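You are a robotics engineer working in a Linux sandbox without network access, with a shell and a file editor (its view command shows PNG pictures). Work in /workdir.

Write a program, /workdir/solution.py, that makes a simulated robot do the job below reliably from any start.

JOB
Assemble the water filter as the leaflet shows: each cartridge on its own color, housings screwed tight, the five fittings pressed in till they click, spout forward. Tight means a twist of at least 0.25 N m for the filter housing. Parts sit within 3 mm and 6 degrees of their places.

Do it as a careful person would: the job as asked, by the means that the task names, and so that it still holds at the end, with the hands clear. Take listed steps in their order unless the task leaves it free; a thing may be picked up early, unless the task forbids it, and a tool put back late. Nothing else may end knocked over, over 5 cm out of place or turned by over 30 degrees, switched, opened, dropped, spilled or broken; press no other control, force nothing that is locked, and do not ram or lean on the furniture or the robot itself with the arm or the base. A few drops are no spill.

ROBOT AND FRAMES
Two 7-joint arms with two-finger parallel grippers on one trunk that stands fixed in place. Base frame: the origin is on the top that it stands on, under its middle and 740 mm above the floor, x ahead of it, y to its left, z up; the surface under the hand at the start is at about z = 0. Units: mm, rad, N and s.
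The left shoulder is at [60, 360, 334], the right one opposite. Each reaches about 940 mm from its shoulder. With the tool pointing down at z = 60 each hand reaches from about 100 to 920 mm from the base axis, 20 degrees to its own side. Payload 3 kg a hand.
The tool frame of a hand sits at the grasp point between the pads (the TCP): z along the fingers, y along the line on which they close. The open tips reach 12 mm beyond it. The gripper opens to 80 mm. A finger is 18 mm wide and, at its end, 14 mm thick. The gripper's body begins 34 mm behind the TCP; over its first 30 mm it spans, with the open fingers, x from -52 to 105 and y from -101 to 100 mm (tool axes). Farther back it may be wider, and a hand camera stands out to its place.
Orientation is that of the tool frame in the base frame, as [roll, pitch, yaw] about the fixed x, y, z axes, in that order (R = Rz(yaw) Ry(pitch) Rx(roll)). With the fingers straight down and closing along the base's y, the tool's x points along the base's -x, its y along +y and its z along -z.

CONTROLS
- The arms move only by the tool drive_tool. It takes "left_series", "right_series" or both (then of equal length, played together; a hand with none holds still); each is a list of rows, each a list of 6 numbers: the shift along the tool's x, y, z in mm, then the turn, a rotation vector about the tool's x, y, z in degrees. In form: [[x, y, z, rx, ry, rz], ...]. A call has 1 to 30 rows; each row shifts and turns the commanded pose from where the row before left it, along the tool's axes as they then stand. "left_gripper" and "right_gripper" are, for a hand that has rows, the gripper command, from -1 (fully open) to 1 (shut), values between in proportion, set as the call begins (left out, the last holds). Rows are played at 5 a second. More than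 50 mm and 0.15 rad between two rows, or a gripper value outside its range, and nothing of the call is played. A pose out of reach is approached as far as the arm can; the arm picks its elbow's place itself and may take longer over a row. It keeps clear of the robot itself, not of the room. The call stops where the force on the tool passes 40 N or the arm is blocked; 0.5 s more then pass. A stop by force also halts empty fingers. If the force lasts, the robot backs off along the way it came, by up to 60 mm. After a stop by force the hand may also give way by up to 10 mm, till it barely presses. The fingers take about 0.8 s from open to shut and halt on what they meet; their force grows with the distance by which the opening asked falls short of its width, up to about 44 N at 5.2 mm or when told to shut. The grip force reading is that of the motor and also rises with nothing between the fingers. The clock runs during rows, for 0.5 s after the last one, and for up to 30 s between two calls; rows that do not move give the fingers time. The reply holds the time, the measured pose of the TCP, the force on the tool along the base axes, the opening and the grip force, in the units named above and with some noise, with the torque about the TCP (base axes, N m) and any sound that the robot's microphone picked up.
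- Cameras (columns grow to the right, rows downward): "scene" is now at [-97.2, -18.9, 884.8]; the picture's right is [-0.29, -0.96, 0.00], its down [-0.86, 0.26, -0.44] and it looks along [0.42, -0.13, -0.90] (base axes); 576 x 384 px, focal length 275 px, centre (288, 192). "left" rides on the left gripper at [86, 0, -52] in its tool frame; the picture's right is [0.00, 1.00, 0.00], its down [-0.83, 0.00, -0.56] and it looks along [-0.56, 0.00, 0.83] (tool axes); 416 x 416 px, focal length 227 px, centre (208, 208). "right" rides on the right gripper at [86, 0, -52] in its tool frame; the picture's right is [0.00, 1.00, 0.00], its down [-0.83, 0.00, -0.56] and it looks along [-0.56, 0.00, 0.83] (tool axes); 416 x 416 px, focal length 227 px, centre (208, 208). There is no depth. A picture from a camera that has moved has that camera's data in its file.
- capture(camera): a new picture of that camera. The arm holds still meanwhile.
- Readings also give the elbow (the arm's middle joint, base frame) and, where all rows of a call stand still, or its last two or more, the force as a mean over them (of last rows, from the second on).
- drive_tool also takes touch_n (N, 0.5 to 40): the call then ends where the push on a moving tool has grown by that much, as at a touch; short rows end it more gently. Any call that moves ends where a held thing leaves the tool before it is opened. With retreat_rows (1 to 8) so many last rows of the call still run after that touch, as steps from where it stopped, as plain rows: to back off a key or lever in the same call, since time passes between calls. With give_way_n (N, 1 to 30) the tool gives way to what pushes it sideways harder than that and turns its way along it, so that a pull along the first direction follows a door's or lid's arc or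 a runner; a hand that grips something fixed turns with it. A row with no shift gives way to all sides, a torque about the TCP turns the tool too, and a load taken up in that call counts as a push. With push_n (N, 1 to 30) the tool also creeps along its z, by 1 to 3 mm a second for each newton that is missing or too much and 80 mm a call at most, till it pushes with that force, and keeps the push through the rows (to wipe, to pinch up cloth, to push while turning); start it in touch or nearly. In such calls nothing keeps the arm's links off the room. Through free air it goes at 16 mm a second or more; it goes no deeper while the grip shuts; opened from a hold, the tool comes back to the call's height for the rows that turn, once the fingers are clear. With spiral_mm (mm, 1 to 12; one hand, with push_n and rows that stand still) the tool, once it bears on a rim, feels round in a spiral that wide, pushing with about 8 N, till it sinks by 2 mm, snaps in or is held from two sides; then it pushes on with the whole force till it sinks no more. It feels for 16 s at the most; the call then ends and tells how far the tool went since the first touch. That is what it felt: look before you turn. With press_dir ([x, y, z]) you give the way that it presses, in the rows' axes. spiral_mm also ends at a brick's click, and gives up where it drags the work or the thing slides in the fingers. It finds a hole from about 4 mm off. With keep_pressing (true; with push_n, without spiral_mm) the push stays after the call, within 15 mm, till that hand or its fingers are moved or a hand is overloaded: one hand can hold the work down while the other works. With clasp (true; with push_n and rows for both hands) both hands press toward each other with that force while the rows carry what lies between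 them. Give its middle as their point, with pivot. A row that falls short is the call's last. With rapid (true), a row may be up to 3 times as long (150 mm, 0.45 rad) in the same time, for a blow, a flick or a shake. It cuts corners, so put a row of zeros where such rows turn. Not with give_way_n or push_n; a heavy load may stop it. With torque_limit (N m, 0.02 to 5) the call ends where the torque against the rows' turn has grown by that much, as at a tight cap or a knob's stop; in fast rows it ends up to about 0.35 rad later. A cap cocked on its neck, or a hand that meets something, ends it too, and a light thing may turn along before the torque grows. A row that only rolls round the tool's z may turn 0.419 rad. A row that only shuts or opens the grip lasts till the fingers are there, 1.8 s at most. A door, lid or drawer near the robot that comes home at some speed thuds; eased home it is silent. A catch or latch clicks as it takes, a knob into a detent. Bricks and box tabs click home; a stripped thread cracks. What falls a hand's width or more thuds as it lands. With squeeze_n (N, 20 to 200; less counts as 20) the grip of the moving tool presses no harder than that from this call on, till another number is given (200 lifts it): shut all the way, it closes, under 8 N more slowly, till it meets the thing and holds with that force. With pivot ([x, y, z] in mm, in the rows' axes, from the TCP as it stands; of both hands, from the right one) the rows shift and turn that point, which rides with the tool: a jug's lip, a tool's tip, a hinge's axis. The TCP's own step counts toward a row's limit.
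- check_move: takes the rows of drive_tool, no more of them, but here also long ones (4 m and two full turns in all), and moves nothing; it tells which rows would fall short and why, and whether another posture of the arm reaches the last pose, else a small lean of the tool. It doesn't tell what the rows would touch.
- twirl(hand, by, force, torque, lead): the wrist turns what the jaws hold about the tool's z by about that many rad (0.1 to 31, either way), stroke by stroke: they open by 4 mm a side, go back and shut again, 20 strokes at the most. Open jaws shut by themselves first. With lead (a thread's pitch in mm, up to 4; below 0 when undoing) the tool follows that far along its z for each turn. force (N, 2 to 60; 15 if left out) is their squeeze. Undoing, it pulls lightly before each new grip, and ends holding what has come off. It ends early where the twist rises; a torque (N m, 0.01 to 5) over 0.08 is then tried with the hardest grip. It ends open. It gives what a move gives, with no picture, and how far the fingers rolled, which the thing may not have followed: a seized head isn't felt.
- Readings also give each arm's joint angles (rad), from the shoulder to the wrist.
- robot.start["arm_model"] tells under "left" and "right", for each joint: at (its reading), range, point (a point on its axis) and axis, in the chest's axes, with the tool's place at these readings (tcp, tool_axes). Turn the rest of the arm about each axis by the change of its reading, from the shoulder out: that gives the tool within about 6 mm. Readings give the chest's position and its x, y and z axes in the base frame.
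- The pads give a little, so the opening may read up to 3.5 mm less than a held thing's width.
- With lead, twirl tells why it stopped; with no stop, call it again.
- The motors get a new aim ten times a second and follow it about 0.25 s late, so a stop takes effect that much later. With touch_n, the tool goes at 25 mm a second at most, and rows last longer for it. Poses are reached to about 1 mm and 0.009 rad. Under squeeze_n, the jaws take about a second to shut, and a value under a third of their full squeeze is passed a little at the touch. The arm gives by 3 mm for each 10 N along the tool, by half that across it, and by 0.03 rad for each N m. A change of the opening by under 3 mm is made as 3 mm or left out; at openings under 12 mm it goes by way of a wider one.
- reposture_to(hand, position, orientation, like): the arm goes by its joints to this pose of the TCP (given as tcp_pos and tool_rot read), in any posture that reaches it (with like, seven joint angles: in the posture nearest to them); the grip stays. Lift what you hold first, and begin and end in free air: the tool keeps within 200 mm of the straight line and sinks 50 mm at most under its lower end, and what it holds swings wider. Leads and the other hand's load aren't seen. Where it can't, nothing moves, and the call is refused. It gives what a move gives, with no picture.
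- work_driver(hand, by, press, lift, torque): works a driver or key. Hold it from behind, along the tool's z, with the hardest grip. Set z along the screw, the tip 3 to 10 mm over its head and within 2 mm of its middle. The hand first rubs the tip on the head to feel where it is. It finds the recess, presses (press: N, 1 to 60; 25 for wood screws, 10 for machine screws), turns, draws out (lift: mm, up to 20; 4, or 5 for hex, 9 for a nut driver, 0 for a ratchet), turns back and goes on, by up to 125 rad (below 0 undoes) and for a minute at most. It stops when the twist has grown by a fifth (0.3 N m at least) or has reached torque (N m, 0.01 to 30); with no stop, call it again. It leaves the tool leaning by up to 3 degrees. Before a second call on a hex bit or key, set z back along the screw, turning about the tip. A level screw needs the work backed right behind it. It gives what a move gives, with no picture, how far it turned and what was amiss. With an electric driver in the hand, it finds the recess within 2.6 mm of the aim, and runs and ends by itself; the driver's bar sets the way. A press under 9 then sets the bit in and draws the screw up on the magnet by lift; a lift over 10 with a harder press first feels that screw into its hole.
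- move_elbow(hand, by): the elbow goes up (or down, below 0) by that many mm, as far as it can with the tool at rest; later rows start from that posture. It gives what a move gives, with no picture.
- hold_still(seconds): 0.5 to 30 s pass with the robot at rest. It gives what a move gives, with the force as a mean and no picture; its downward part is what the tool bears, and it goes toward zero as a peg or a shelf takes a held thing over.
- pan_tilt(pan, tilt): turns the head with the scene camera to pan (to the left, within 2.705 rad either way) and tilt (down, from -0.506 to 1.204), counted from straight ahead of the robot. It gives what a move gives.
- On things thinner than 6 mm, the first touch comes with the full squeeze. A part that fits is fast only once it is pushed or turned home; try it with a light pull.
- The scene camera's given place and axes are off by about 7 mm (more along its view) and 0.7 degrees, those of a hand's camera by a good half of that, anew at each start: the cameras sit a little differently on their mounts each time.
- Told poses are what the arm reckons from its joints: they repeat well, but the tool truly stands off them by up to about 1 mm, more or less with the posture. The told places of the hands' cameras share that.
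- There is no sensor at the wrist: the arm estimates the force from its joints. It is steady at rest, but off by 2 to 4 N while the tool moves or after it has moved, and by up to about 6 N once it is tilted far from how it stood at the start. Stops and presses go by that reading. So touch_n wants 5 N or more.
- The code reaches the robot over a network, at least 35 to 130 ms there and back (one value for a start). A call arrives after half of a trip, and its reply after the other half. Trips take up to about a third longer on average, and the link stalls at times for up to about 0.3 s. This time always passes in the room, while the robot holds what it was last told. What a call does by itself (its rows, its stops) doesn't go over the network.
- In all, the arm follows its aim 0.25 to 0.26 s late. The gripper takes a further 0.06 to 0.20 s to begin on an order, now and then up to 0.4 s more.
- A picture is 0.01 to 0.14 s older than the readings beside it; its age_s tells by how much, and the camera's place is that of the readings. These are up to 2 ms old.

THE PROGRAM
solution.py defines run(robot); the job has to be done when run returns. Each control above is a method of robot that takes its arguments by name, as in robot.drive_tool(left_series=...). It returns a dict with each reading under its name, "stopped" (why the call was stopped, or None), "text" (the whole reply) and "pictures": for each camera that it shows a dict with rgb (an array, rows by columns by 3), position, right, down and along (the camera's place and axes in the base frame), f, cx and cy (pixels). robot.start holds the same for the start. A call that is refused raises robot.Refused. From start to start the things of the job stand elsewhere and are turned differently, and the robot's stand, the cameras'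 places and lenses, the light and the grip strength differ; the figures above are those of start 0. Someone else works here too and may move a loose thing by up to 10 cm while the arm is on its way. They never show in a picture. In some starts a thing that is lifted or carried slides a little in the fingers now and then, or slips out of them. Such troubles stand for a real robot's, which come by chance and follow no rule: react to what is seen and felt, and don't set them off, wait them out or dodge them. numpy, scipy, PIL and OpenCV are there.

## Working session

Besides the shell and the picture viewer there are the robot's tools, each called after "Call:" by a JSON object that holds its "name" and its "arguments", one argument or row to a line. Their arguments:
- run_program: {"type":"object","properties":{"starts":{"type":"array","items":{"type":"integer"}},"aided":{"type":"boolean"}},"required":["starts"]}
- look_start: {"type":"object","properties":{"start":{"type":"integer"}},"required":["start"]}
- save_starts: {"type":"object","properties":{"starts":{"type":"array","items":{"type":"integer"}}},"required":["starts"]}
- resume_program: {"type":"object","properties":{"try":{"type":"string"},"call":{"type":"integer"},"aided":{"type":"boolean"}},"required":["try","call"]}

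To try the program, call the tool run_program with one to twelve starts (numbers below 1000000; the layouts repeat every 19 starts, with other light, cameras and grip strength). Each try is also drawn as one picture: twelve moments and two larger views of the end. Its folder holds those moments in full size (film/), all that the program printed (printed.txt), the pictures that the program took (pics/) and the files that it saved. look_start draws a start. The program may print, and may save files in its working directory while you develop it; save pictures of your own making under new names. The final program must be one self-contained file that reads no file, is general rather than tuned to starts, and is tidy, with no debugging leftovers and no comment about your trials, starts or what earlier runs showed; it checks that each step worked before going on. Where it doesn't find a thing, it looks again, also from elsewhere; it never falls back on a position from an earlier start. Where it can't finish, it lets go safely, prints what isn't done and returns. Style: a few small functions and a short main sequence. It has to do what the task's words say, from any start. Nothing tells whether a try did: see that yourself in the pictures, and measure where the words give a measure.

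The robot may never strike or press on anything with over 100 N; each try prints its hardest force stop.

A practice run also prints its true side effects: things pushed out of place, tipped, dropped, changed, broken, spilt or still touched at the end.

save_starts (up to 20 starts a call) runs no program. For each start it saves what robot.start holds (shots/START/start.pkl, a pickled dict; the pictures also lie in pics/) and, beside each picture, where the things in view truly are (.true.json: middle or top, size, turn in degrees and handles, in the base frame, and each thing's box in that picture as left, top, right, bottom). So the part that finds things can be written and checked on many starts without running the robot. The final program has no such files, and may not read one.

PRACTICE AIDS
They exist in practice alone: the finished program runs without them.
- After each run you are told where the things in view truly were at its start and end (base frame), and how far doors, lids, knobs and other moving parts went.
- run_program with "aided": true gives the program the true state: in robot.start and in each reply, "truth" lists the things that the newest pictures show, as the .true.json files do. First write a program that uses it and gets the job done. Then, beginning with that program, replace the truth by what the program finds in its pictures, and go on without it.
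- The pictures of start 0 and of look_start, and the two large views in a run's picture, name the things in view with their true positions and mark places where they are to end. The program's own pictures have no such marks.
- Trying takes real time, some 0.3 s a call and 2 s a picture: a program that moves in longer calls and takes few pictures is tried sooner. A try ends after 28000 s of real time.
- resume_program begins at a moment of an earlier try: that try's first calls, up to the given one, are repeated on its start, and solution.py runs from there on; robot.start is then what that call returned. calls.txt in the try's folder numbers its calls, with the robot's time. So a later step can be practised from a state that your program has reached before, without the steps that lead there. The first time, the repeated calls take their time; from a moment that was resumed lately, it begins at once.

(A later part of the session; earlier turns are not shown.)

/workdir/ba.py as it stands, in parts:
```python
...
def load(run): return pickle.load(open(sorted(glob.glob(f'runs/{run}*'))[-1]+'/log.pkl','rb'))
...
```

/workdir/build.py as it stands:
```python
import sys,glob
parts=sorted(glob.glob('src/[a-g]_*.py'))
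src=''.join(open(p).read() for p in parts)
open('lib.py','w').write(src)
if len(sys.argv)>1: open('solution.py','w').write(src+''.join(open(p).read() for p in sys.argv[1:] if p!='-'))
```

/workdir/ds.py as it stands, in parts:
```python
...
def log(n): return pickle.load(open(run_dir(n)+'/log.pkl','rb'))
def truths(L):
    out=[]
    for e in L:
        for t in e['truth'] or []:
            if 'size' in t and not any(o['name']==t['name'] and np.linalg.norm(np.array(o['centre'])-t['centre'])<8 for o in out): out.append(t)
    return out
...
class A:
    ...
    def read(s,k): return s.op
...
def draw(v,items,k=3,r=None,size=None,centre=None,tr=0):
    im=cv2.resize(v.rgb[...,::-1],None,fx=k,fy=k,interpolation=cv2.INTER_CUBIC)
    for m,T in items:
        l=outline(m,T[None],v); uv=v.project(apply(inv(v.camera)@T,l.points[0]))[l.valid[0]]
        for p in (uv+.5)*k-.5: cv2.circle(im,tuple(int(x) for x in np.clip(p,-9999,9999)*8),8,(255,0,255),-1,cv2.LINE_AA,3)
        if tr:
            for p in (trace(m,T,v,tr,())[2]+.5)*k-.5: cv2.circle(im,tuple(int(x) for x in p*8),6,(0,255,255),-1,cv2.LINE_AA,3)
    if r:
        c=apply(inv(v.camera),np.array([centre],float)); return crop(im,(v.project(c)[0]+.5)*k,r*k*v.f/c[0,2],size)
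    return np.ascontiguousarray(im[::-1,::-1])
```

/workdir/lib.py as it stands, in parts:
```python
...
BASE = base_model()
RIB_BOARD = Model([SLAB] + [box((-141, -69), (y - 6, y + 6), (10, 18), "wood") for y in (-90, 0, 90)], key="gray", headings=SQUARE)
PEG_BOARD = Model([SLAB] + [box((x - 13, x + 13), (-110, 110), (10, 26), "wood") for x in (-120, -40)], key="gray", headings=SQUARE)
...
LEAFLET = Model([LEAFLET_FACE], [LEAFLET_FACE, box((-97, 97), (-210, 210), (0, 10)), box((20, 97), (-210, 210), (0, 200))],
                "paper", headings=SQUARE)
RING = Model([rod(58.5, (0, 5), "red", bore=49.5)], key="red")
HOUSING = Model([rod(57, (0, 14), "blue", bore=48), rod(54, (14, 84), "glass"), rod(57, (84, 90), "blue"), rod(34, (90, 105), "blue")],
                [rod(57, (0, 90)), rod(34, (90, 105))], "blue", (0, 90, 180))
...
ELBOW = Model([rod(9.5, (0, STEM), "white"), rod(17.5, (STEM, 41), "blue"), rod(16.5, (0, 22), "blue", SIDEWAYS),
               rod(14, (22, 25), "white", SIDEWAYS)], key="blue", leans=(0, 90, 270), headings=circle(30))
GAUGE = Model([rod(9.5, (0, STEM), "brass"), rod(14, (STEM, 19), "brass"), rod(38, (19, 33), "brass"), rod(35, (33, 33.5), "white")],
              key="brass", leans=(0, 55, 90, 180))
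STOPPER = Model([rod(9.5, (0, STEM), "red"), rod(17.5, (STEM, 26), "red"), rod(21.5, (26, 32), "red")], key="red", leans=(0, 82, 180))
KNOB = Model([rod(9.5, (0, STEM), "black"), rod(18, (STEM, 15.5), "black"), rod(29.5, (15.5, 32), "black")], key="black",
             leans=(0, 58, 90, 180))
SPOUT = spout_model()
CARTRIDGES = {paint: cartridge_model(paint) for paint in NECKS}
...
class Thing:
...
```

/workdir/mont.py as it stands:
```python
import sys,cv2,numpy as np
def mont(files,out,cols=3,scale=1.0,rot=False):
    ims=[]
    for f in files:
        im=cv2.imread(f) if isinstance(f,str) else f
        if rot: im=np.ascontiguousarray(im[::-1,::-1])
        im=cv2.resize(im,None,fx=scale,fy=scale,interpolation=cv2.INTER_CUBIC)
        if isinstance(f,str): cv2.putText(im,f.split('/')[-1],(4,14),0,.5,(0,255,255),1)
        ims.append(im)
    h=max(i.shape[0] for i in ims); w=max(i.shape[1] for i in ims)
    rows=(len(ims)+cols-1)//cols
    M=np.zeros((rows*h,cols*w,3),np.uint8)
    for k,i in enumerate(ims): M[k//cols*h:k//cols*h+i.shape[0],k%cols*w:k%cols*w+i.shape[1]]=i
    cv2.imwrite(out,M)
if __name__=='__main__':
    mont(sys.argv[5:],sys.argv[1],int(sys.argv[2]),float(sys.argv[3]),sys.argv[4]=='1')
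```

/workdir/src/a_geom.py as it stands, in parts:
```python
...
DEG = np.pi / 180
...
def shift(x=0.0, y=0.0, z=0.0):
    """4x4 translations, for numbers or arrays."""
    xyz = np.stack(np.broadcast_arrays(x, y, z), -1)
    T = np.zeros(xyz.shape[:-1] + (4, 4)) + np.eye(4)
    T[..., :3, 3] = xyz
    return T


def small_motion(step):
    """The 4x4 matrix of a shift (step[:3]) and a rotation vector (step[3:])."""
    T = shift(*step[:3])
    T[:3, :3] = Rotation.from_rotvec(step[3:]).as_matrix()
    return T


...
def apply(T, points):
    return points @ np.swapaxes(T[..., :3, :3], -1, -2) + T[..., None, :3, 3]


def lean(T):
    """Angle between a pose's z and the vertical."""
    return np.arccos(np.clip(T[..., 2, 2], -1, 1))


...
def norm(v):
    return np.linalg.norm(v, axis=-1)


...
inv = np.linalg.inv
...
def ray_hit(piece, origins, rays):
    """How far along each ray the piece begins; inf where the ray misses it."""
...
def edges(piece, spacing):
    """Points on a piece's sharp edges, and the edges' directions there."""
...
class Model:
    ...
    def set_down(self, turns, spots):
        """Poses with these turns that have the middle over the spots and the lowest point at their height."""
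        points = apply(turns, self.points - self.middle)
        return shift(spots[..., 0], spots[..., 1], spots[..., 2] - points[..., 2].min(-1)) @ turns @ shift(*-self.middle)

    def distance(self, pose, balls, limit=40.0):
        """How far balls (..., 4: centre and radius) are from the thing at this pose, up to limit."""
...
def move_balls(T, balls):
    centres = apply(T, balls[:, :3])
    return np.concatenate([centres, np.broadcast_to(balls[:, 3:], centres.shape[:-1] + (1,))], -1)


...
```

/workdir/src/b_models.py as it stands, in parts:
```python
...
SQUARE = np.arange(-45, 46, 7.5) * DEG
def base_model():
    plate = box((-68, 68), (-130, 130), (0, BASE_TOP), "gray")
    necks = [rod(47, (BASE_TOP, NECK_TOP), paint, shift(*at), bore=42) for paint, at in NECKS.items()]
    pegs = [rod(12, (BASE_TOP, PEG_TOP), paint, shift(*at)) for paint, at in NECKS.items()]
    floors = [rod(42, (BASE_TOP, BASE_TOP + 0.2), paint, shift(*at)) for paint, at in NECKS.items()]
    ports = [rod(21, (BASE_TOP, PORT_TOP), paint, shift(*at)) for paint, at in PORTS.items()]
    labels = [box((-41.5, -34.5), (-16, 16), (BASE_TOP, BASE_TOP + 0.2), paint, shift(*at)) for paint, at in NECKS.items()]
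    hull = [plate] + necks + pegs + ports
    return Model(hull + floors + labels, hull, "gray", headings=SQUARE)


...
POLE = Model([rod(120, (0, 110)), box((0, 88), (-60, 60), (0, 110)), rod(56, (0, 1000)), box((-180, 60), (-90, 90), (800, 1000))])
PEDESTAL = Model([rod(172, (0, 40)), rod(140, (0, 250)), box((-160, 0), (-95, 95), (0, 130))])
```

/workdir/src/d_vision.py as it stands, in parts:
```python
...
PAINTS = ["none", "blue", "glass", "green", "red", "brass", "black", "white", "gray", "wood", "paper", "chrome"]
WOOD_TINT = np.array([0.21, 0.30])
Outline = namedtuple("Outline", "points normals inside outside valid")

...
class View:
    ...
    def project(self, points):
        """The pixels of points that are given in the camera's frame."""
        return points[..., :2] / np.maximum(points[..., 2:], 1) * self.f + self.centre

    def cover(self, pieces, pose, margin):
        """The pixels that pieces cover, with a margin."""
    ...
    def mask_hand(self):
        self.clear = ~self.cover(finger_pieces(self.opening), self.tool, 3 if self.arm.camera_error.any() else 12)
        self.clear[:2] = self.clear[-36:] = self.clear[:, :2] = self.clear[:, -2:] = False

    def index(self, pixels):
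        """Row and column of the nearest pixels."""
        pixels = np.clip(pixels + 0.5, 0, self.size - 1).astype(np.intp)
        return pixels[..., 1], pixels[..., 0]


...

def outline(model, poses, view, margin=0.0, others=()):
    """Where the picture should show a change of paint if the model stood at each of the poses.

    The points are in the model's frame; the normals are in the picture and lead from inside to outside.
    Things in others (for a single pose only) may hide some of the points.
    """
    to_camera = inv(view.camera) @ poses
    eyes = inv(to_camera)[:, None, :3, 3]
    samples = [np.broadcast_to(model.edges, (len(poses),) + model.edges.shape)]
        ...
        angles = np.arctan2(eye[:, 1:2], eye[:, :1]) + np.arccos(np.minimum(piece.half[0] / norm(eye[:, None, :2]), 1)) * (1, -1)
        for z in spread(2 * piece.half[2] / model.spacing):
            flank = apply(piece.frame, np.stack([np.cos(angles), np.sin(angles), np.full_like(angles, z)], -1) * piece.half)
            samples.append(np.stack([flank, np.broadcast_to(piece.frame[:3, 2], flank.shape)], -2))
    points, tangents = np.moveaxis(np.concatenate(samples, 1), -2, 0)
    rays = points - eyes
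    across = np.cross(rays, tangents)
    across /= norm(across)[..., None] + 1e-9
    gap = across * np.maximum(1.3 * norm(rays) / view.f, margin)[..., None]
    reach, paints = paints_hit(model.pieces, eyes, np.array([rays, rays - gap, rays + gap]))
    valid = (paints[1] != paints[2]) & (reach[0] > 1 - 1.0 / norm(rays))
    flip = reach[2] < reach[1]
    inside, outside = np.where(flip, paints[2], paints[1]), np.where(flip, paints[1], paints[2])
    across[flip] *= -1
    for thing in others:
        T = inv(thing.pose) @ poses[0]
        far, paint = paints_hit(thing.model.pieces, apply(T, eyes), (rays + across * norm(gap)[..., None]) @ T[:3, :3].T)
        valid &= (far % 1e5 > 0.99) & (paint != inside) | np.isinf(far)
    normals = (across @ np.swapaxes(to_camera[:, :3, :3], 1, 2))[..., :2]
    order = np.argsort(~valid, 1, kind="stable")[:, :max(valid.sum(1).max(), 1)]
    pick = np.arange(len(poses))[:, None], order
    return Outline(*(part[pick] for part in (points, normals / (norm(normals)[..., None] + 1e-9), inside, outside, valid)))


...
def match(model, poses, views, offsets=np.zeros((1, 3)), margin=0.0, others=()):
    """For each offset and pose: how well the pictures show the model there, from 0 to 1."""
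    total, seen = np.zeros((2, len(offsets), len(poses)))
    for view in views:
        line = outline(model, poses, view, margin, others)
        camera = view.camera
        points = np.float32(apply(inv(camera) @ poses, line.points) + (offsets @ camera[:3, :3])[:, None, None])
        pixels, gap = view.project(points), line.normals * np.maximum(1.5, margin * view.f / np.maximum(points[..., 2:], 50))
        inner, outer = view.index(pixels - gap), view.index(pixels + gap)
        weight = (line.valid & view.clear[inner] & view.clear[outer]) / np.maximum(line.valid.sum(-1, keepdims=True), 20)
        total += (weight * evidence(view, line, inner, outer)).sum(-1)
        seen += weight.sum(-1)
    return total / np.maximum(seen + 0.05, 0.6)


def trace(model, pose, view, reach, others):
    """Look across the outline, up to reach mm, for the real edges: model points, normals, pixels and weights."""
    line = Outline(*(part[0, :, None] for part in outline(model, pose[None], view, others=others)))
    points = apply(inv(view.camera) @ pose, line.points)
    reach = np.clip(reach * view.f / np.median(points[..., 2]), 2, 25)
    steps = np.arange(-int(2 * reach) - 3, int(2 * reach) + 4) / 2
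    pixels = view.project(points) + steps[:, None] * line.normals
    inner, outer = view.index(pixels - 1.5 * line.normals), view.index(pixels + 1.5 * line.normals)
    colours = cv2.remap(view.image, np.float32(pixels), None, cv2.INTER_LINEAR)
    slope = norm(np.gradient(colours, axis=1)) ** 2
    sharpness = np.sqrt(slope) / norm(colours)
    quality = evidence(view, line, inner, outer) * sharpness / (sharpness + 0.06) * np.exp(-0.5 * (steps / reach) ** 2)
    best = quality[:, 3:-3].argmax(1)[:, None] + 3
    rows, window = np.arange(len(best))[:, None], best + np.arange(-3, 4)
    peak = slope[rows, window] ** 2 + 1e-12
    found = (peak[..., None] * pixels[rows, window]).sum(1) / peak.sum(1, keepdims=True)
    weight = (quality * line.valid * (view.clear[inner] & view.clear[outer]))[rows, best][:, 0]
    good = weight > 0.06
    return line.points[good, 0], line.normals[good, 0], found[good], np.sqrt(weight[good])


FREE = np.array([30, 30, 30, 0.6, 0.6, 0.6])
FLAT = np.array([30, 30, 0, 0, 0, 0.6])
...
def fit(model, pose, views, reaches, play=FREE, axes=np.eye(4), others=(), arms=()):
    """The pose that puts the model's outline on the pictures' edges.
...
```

View /workdir/v/a.png

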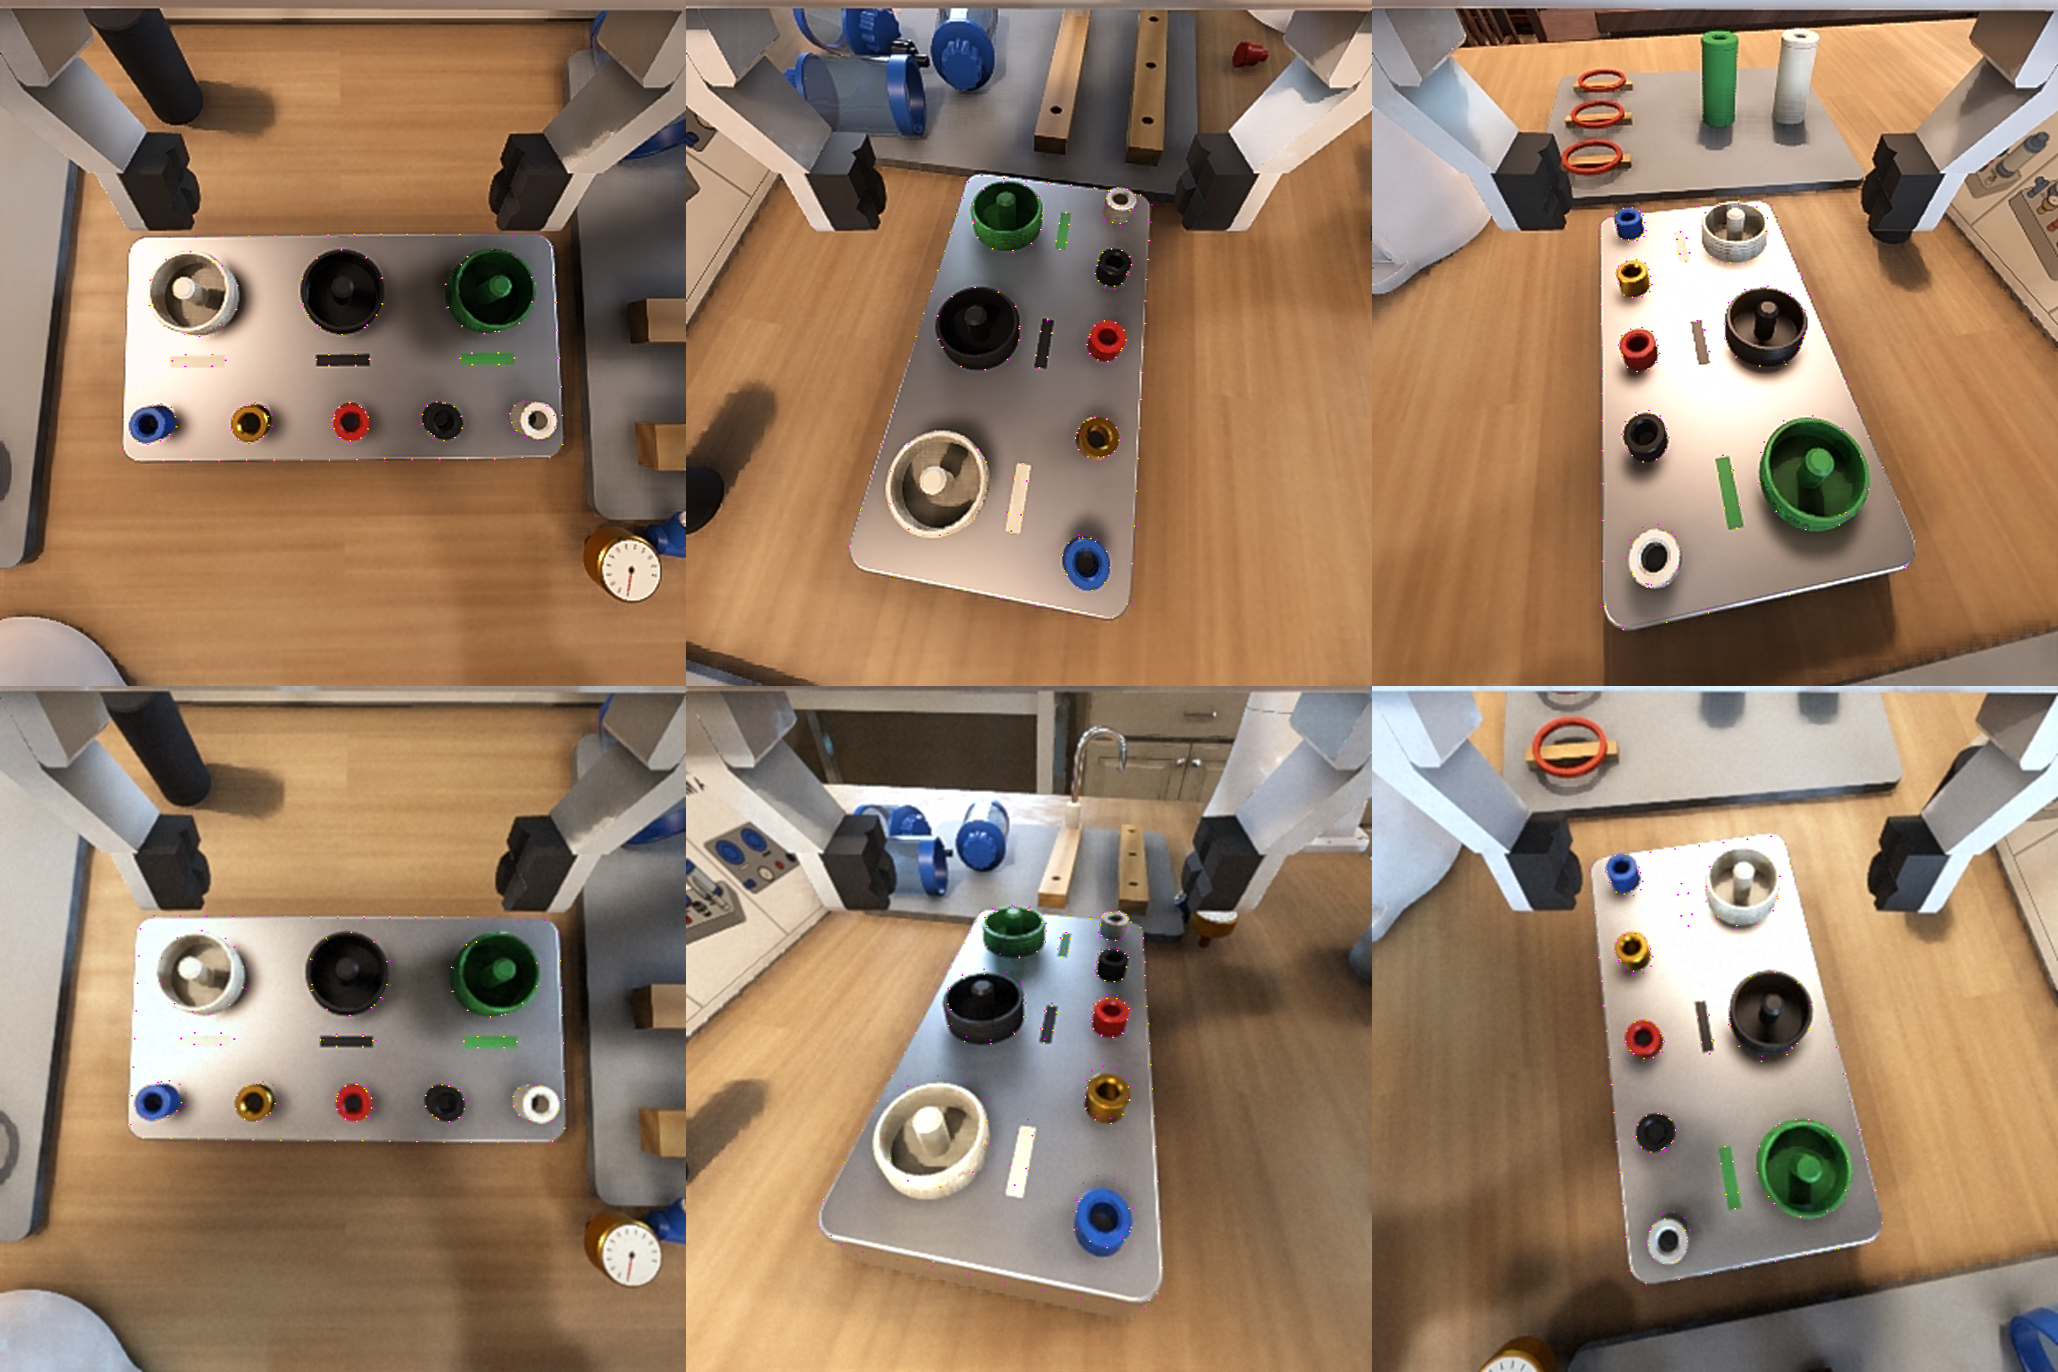

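```bash
cd /workdir && python - <<'E'
s=open('src/d_vision.py').read()
s=s.replace('"points normals inside outside valid"','"points normals inside outside weight"')
s=s.replace('''    for thing in others:
        T = inv''','''    share = 1 / np.maximum(valid.sum(1, keepdims=True), 12)
    for thing in others:
        T = inv''')
s=s.replace("inside, outside, valid)))","inside, outside, valid * share)))")
s=s.replace("weight = (line.valid & view.clear[inner] & view.clear[outer]) / np.maximum(line.valid.sum(-1, keepdims=True), 20)","weight = line.weight * (view.clear[inner] & view.clear[outer])")
s=s.replace("quality * line.valid * (view","quality * (line.weight > 0) * (view")
s=s.replace("cv2.INTER_LINEAR)","cv2.INTER_LINEAR, borderMode=cv2.BORDER_REPLICATE)")
s=s.replace('''        line = outline(model, poses, view, margin, others)
        camera''','''        line = outline(model, poses, view, margin, others)
        if margin:
            thin = line.weight.shape[1] // 50 + 1
            line = Outline(*(part[:, ::thin] for part in line[:-1]), line.weight[:, ::thin] * thin)
        camera''')
s=s.replace("gap = across * np.maximum(1.3 * norm(rays) / view.f, margin)[..., None]","gap = across * 1.3 * norm(rays)[..., None] / view.f")
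s=s.replace("def outline(model, poses, view, margin=0.0, others=()):","def outline(model, poses, view, others=()):").replace("outline(model, poses, view, margin, others)","outline(model, poses, view, others)").replace("view, others=others)","view, others)")
s+='''def showing(views, point):
    """The views that have the point in the picture."""
    pixels = [view.project(apply(inv(view.camera), point[None]))[0] for view in views]
    return [view for view, pixel in zip(views, pixels) if (pixel > 0).all() and (pixel < view.size - (0, 36)).all()]


def floor_under(spots, things):
    """The height of the table, board or base at each spot (x, y)."""
    above, heights = np.c_[spots, np.full(len(spots), 60.0)], [np.zeros(len(spots))]
    for thing in things:
        if thing.model in (BASE, RIB_BOARD, PEG_BOARD):
            local = apply(inv(thing.pose), above)
            heights += [60 - ray_hit(p, local, -thing.pose[2, :3]) for p in thing.model.hull if not p.round]
    return np.max(heights, 0)


def neighbours(model, pose, things, within=60):
    middle = apply(pose, model.middle[None])[0]
    return [t for t in things if t.model.distance(t.pose, np.r_[middle, model.radius][None], within + 1)[0] < within]


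def overlap(model, pose, things):
    """How deep the model would reach into the table or into other things."""
    points = move_balls(pose, np.c_[model.edges[:, 0], np.zeros(len(model.edges))])
    return -min([points[:, 2].min()] + [t.model.distance(t.pose, points, 1).min() for t in things])


def colour_votes(model, points, views):
    """How much of the model's key paint the pictures show round each point."""
    total, seen = np.zeros((2, len(points)))
    for view in views:
        camera = view.camera
        size = int(1.3 * model.radius * view.f / np.clip(norm(points - camera[:3, 3]).min() + 30, 100, 600)) | 1
        pixel = view.index(view.project(apply(inv(camera), points)))
        total += cv2.blur(view.maps[PAINTS.index(model.key)] * view.clear, (size, size))[pixel] * view.clear[pixel]
        seen += view.clear[pixel]
    return total / (seen + 0.3)


def polish(model, pose, views, things, reach):
    """Fit the model from a rough pose on. Returns how well it matches, and the pose."""
    views, near = showing(views, apply(pose, model.middle[None])[0]), neighbours(model, pose, things)
    if model.radius > 100:
        pose = fit(model, pose, views, (reach, reach / 2, reach / 4, 2), FLAT, others=near)
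        return match(model, pose[None], views, others=near)[0, 0], pose
    pose = fit(model, pose, views, (reach, reach / 2, 1.5, 1), FREE, others=near)
    middle = apply(pose, model.middle[None])
    axis = pose[:3, 2]
    rest = model.leans[np.abs(np.arccos(np.cos(model.leans)) - lean(pose)).argmin()]
    wanted = np.r_[axis[:2] / (norm(axis[:2]) + 1e-9) * abs(np.sin(rest)), np.cos(rest)]
    level = small_motion(np.r_[0, 0, 0, np.cross(axis, wanted)]) @ pose
    level[:3, 3] = 0
    level = model.set_down(level, np.r_[middle[0, :2], floor_under(middle[:, :2], things)])
    level = fit(model, level, views, (2, 1), FLAT, others=near)
    scores = match(model, np.array([pose]), views, others=near)[0, 0], match(model, np.array([level]), views, others=near)[0, 0] + 0.015
    best = (pose, level)[int(np.argmax(scores))]
    return max(scores) - 0.03 * max(overlap(model, best, near) - 3, 0), best


def search(model, views, things, centre=(390, 0), extent=(330, 760), tiles=5):
    """Look for a model anywhere in an area. Returns the best match and its pose."""
    step = max(model.radius / 11, 2.5)
    spots = np.mgrid[-extent[0]:extent[0]:step, -extent[1]:extent[1]:step].reshape(2, -1).T + centre[:2]
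    height = min(np.ptp(apply(rest, model.points)[:, 2]) for rest in model.rests) / 2
    votes = colour_votes(model, np.c_[spots, np.full(len(spots), height + 5)], views)
    spots, votes = spots[votes > 0.004], votes[votes > 0.004]
    spots = np.c_[spots, floor_under(spots, things)]
    for thing in things:
        votes[thing.model.distance(thing.pose, np.c_[spots + (0, 0, height + 2), 0 * votes], 1) < 0] = 0
    guesses = []
    for _ in range(tiles):
        if not votes.any():
            break
        peak = spots[votes.argmax()]
        tile = (norm(spots[:, :2] - peak[:2]) < 0.75 * model.radius + 5) & (votes > 0)
        votes[tile] = 0
        poses = model.set_down(model.rests, peak)
        scores = match(model, poses, showing(views, peak + (0, 0, height)), spots[tile] - peak, 0.7 * step)
        for i in np.argsort(-scores.max(0))[:12]:
            guesses.append((scores[:, i].max(), shift(*spots[tile][scores[:, i].argmax()] - peak) @ poses[i]))
    tried, results = [], [(0, None)]
    for score, pose in sorted(guesses, key=lambda guess: -guess[0]):
        points = apply(pose, model.points[::8] * ((0, 0, 1) if model.round else 1))
        if len(tried) < 6 and score > 0.6 * results[-1][0] and overlap(model, pose, things) < 14 \\
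                and all(norm(points - other).max() > 0.4 * model.radius for other in tried):
            tried.append(points)
            results.append(polish(model, pose, views, things, 2 * step))
    return max(results, key=lambda result: result[0])


'''
open('src/d_vision.py','w').write(s)
s=open('ds.py').read().replace("[l.valid[0]]","[l.weight[0]>0]")
s+='''
ITEMS=[('filter base',BASE),('gray peg board',PEG_BOARD),('gray rib board',RIB_BOARD),('water filter leaflet',LEAFLET)]+[('filter housing',HOUSING)]*3+[('mineral cartridge',CARTRIDGES['green']),('carbon cartridge',CARTRIDGES['black']),('sediment cartridge',CARTRIDGES['white'])]+[('seal ring',RING)]*3+[('pressure gauge',GAUGE),('flush stopper',STOPPER),('inlet elbow',ELBOW),('tap knob',KNOB),('filter spout',SPOUT)]
def err(t,T):
    c=[x for x in T if x['name']==t.name]; m=t.middle()
    if not c: return None,None,None
    x=min(c,key=lambda x:norm(m-x['centre'])); return m-x['centre'],lean(t.pose)/DEG-x['tilt'],x
'''
open('ds.py','w').write(s)
E
python build.py
cat > tv.py <<'E'
from ds import *
import time,sys,os
for n in map(int,sys.argv[1:]):
    L=log(n); T=truths(L); V,arms=views(L); t0=time.time(); things=[]; S=[v for v in V if v.tag=='survey']; out=''
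    for name,m in ITEMS:
        sc,P=search(m,S,things)
        if P is None: out+=f' {name} NONE'; continue
        if m is BASE:
            P=fit(BASE,P,[v for v in V if v.tag in('base','survey')],(10,6,3,2,1,1),FLAT,arms=arms)
            for v in V: v.mask_hand()
        t=Thing(name,m,P); things.append(t); d,dl,x=err(t,T); t.score=sc
        bad=norm(d)>5 or abs(dl)>12
        out+=f" {name.split()[-1][:4] if 'cart' not in name and 'board' not in name else name.replace('gray ','')[:3]}{sc*100:.0f}"+(f"!{d.round()}{dl:.0f}" if bad else '')
    print(n,'%.0fs'%(time.time()-t0),out,flush=True)
    pickle.dump(([(t.name,t.pose) for t in things],[a.camera_error for a in arms]),open(f'v/fit{n}.pkl','wb'))
E
export OMP_NUM_THREADS=1; (python tv.py 0 1 2 3 > v/o1 2>&1 & python tv.py 4 5 6 7 > v/o2 2>&1; wait); cat v/o1 v/o2
```

```text
/workdir/lib.py:487: RuntimeWarning: invalid value encountered in remainder
  valid &= (far % 1e5 > 0.99) & (paint != inside) | np.isinf(far)
0 17s  base13![317. -69.  -1.]0 peg47![ 8. -3.  0.]0 rib31![-89.  14.   0.]0 leaf53![-15.   6.  39.]0 hous47 hous45![ 0. -3. -8.]3 hous38 min57 car49![-80. -94.   0.]0 sed74![ 324. -162.  -18.]88 ring63![  1.  -2. -13.]8 ring69![ 1. -0. -8.]0 ring71![ 2.  0. -8.]0 gaug56![10. -0.  1.]-0 stop77![ 75. 338.   8.]-80 elbo56![ -1.   0. -13.]-2 knob45![ 61. 374.  -9.]-90 spou17![-125.  905.  -46.]88
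1 18s  base58 peg51 rib58 leaf83 hous58 hous55 hous48 min74 car70 sed29![-364. -812.  -30.]90 ring86 ring87 ring87 gaug78 stop84 elbo70 knob75![-68. 244.  24.]54 spou19![-163.  579.  -13.]-2
2 16s  base40 peg49 rib60 leaf78 hous50 hous50 hous42 min74 car48 sed13![-236. -818.   -8.]13 ring88 ring88 ring88 gaug76 stop80 elbo57 knob67![ 21. 435.  26.]58 spou12![-189. -160.  -50.]91
3 18s  base15![314.   3.  -0.]0 peg49![ 6. -0.  0.]0 rib53 leaf53![-23.  -5.  39.]0 hous48 hous45 hous41 min72![ 3. -2. -4.]1 car54 sed31![-394.  -65.  -30.]89 ring84![ 3. -3. -3.]1 ring84![ 3. -3. -3.]1 ring84![ 3. -3. -3.]1 gaug32![166.  75.   6.]91 stop82 elbo50![230. -36.  16.]-75 knob48![-121.  273.   -1.]-74 spou14![-234. -174.  -70.]90
/workdir/lib.py:487: RuntimeWarning: invalid value encountered in remainder
  valid &= (far % 1e5 > 0.99) & (paint != inside) | np.isinf(far)
4 20s  base17![305.  38.  -0.]0 peg46 rib52 leaf54![-25. -18.  39.]0 hous45![-0. -3. -6.]-0 hous42![-2. -2. -5.]-1 hous37![-1. -1. -6.]-2 min75 car35![ 27. 560. -20.]90 sed29![-429. -641.  -30.]90 ring82![-3.  1. -7.]2 ring82![-3.  1. -7.]2 ring82![-3.  1. -7.]2 gaug44![ -2.  -1. -11.]-2 stop61![ 87. 491.  14.]-79 elbo47![ 357. -152.   21.]-90 knob44![ 273. 1025.  -13.]58 spou19![-229.  -80.  -55.]88
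5 19s  base12![280. -20.  -0.]0 peg44![ 6. -2.  0.]0 rib53 leaf46![ -19. -104.   39.]0 hous48 hous45![ 4. -3. -4.]-0 hous36![ 6. -0. -4.]3 min61 car69 sed33![-304. -768.  -30.]90 ring76 ring76 ring76 gaug31![ 61. 354.  -2.]100 stop63 elbo55![333. -88.  17.]-83 knob70![ 3. -3. -4.]12 spou16![-233.  656.  -73.]89
6 18s  base13![312.  87.  -0.]0 peg43 rib50 leaf62 hous47 hous46 hous39![11.  6. -0.]-0 min65 car74![ 1.  0. -6.]0 sed22![-389.   -4.  -32.]94 ring83![ 2. -0. -6.]1 ring83![ 2. -0. -6.]1 ring83![ 2. -0. -6.]1 gaug59 stop52![-2.  0. -5.]-2 elbo48 knob51![-32. 318.  -4.]-79 spou13![-233. -174.  -73.]89
7 18s  base15![306. -53.  -0.]0 peg48 rib46 leaf59![-25.  -9.  39.]0 hous54![-1.  2. -6.]2 hous50 hous49 min67![ 1.  1. -9.]0 car31![ -22. -752.    2.]5 sed28![-342. -178.  -10.]0 ring85![ 1.  1. -8.]3 ring84![ 1.  1. -8.]2 ring84![ 1.  1. -8.]2 gaug33![ 55. 353.  -6.]93 stop85 elbo55 knob74 spou2![-228.  -11.  -13.]-2
```

```bash
cd /workdir && python - <<'E'
s=open('src/d_vision.py').read()
s=s.replace("valid &= (far % 1e5 > 0.99) & (paint != inside) | np.isinf(far)","valid &= (far > 0.99) & (paint != inside)")
s=s.replace("return total / np.maximum(seen + 0.05, 0.6)","return 2 * total / (seen + len(views) + 0.2)")
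a=s.index("def colour_votes"); b=s.index("def polish")
s=s[:a]+'''def colour_votes(model, points, views, things):
    """How much the model's key paint stands out round each point, where no known thing explains it."""
    total, seen = np.zeros((2, len(points)))
    for view in views:
        camera = view.camera
        key = view.maps[PAINTS.index(model.key)] * view.clear
        for thing in things:
            key[view.cover([p for p in thing.model.pieces if p.paint in LOOK_ALIKES.get(model.key, [model.key])], thing.pose, 1)] = 0
        size = int(1.2 * model.radius * view.f / np.clip(norm(points - camera[:3, 3]).min() + 30, 100, 600)) | 1
        key = cv2.blur(key, (size, size)) - (model.radius < 100) * cv2.blur(key, (2 * size + 1,) * 2)
        pixel = view.index(view.project(apply(inv(camera), points)))
        total += np.sqrt(key[pixel].clip(0)) * view.clear[pixel]
        seen += view.clear[pixel]
    return total / (seen + 0.5)


'''+s[b:]
s=s.replace('WOOD_TINT =','LOOK_ALIKES = {"white": ["white", "paper", None], "brass": ["brass", "wood"], "black": ["black", None]}\nWOOD_TINT =')
a=s.index("def search")
s=s[:a]+'''def search(model, views, things, centre=(390, 0), extent=(330, 760), tiles=12):
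    """Look for a model anywhere in an area. Returns the best match and its pose."""
    step = max(model.radius / 11, 2.5)
    spots = np.mgrid[-extent[0]:extent[0]:step, -extent[1]:extent[1]:step].reshape(2, -1).T + centre[:2]
    middle = (0, 0, min(np.ptp(apply(rest, model.points)[:, 2]) for rest in model.rests) / 2 + 2)
    votes = colour_votes(model, np.c_[spots, np.full(len(spots), 5)] + middle, views, things)
    spots, votes = spots[votes > 0.02], votes[votes > 0.02]
    spots = np.c_[spots, floor_under(spots, things) * (model.radius < 100)]
    for thing in things:
        votes[thing.model.distance(thing.pose, np.c_[spots + middle, 0 * votes], 1) < 0] = 0
    best = (0, None)
    for count in range(tiles):
        if not votes.any() or best[0] > 0.7 - 0.03 * count:
            break
        peak = spots[votes.argmax()]
        tile = (norm(spots[:, :2] - peak[:2]) < 0.8 * model.radius + 8) & (votes > 0)
        votes[tile] = 0
        poses = model.set_down(model.rests, peak)
        scores = match(model, poses, showing(views, peak + middle), spots[tile] - peak, 0.7 * step)
        tried = []
        for i in np.argsort(-scores.max(0)):
            if len(tried) == 4 or scores[:, i].max() < max(0.6 * best[0], 0.75 * scores.max(), 0.15):
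                break
            pose = shift(*spots[tile][scores[:, i].argmax()] - peak) @ poses[i]
            points = apply(pose, model.points[::4] * ((0, 0, 1) if model.round else 1))
            if all(norm(points - other).max() > 0.4 * model.radius for other in tried) and overlap(model, pose, things) < 14:
                tried.append(points)
                best = max(best, polish(model, pose, views, things, 2 * step), key=lambda result: result[0])
    return best


'''
open('src/d_vision.py','w').write(s)
s=open('src/b_models.py').read()
s=s.replace('hull, "gray", headings=SQUARE)','hull, "green", headings=SQUARE)')
open('src/b_models.py','w').write(s)
s=open('tv.py').read()
s=s.replace("things=[];","things=[Thing('pole',POLE,shift())]+[Thing('ped',PEDESTAL,shift(60,y)) for y in(360,-360)];")
open('tv.py','w').write(s)
E
python build.py; cat > tva.sh <<'E'
export OMP_NUM_THREADS=1 OPENBLAS_NUM_THREADS=1
python tv.py $1 > v/o1 2>&1 & python tv.py $2 > v/o2 2>&1; wait; cat v/o1 v/o2
E
bash tva.sh "0 1 2 3" "4 5 6 7"
```

```text
0 22s  base43 peg48 rib57 leaf47 hous52 hous43 hous35 min71 car65 sed59 ring79 ring78 ring35![ 546. -522.  -10.]3 gaug56 stop77 elbo54 knob64 spou32
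1 22s  base56 peg47 rib57 leaf55 hous57 hous53 hous41 min72 car68 sed32![-124. -391.    9.]90 ring81 ring81 ring83 gaug78 stop82 elbo68 knob78 spou32
2 26s  base38 peg44 rib59 leaf49 hous49 hous48 hous41 min72 car47 sed25![-147.  -73.  -20.]90 ring45 ring86 ring85 gaug75 stop79 elbo56 knob60![ 2.  1. 14.]175 spou28![-102.  757.  -47.]88
3 31s  base54 peg48 rib53 leaf40 hous49 hous46 hous44 min73 car57 sed40 ring86 ring84 ring85 gaug82 stop84 elbo36![-11.   1.   3.]10 knob58 spou26![-46. 617. -56.]88
4 26s  base51 peg47 rib55 leaf40 hous49 hous47 hous47 min80 car71 sed22![   0. -472.  -20.]90 ring83 ring81 ring87 gaug76 stop69 elbo58![-1. -0.  1.]13 knob75 spou28![-60. 625. -55.]88
5 28s  base43 peg42 rib48 leaf42 hous52 hous43 hous38 min60 car67 sed28![ -97. -729.   -7.]87 ring70 ring76 ring74 gaug44![ 57. 357.  28.]180 stop71 elbo55 knob74 spou25![ -2. 287. -19.]88
6 25s  base45 peg49 rib52 leaf44 hous52 hous51 hous46 min75 car83 sed59 ring79 ring85 ring83 gaug76 stop78 elbo64 knob58 spou30![ 1. -7. -0.]0
7 24s  base51 peg49 rib55 leaf44 hous57 hous55 hous49 min72 car58 sed30![  60. -120.  -20.]90 ring85 ring85 ring84 gaug67 stop88 elbo65 knob74 spou28![-65. 772. -54.]88
```

```bash
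cd /workdir && cat >> ds.py <<'E'
def loadfit(n):
    L=log(n); V,arms=views(L); f,ce=pickle.load(open(f'v/fit{n}.pkl','rb'))
    for a,c in zip(arms,ce): a.camera_error=c
    for v in V: v.mask_hand()
    M=dict(ITEMS); M.update(pole=POLE,ped=PEDESTAL)
    return L,truths(L),V,arms,[Thing(k,M[k],P) for k,P in f]
E
cat > t.py <<'E'
from ds import *
L,T,V,arms,th=loadfit(7)
ims=[draw(V[i],[(t.model,t.pose) for t in th[3:]]) for i in (1,3)]
L,T,V,arms,th=loadfit(1)
ims+=[draw(V[i],[(t.model,t.pose) for t in th[3:]]) for i in (1,4)]
mont(ims,'v/a.png',2,.8)
E
python t.py
```

```text
(no output)
```

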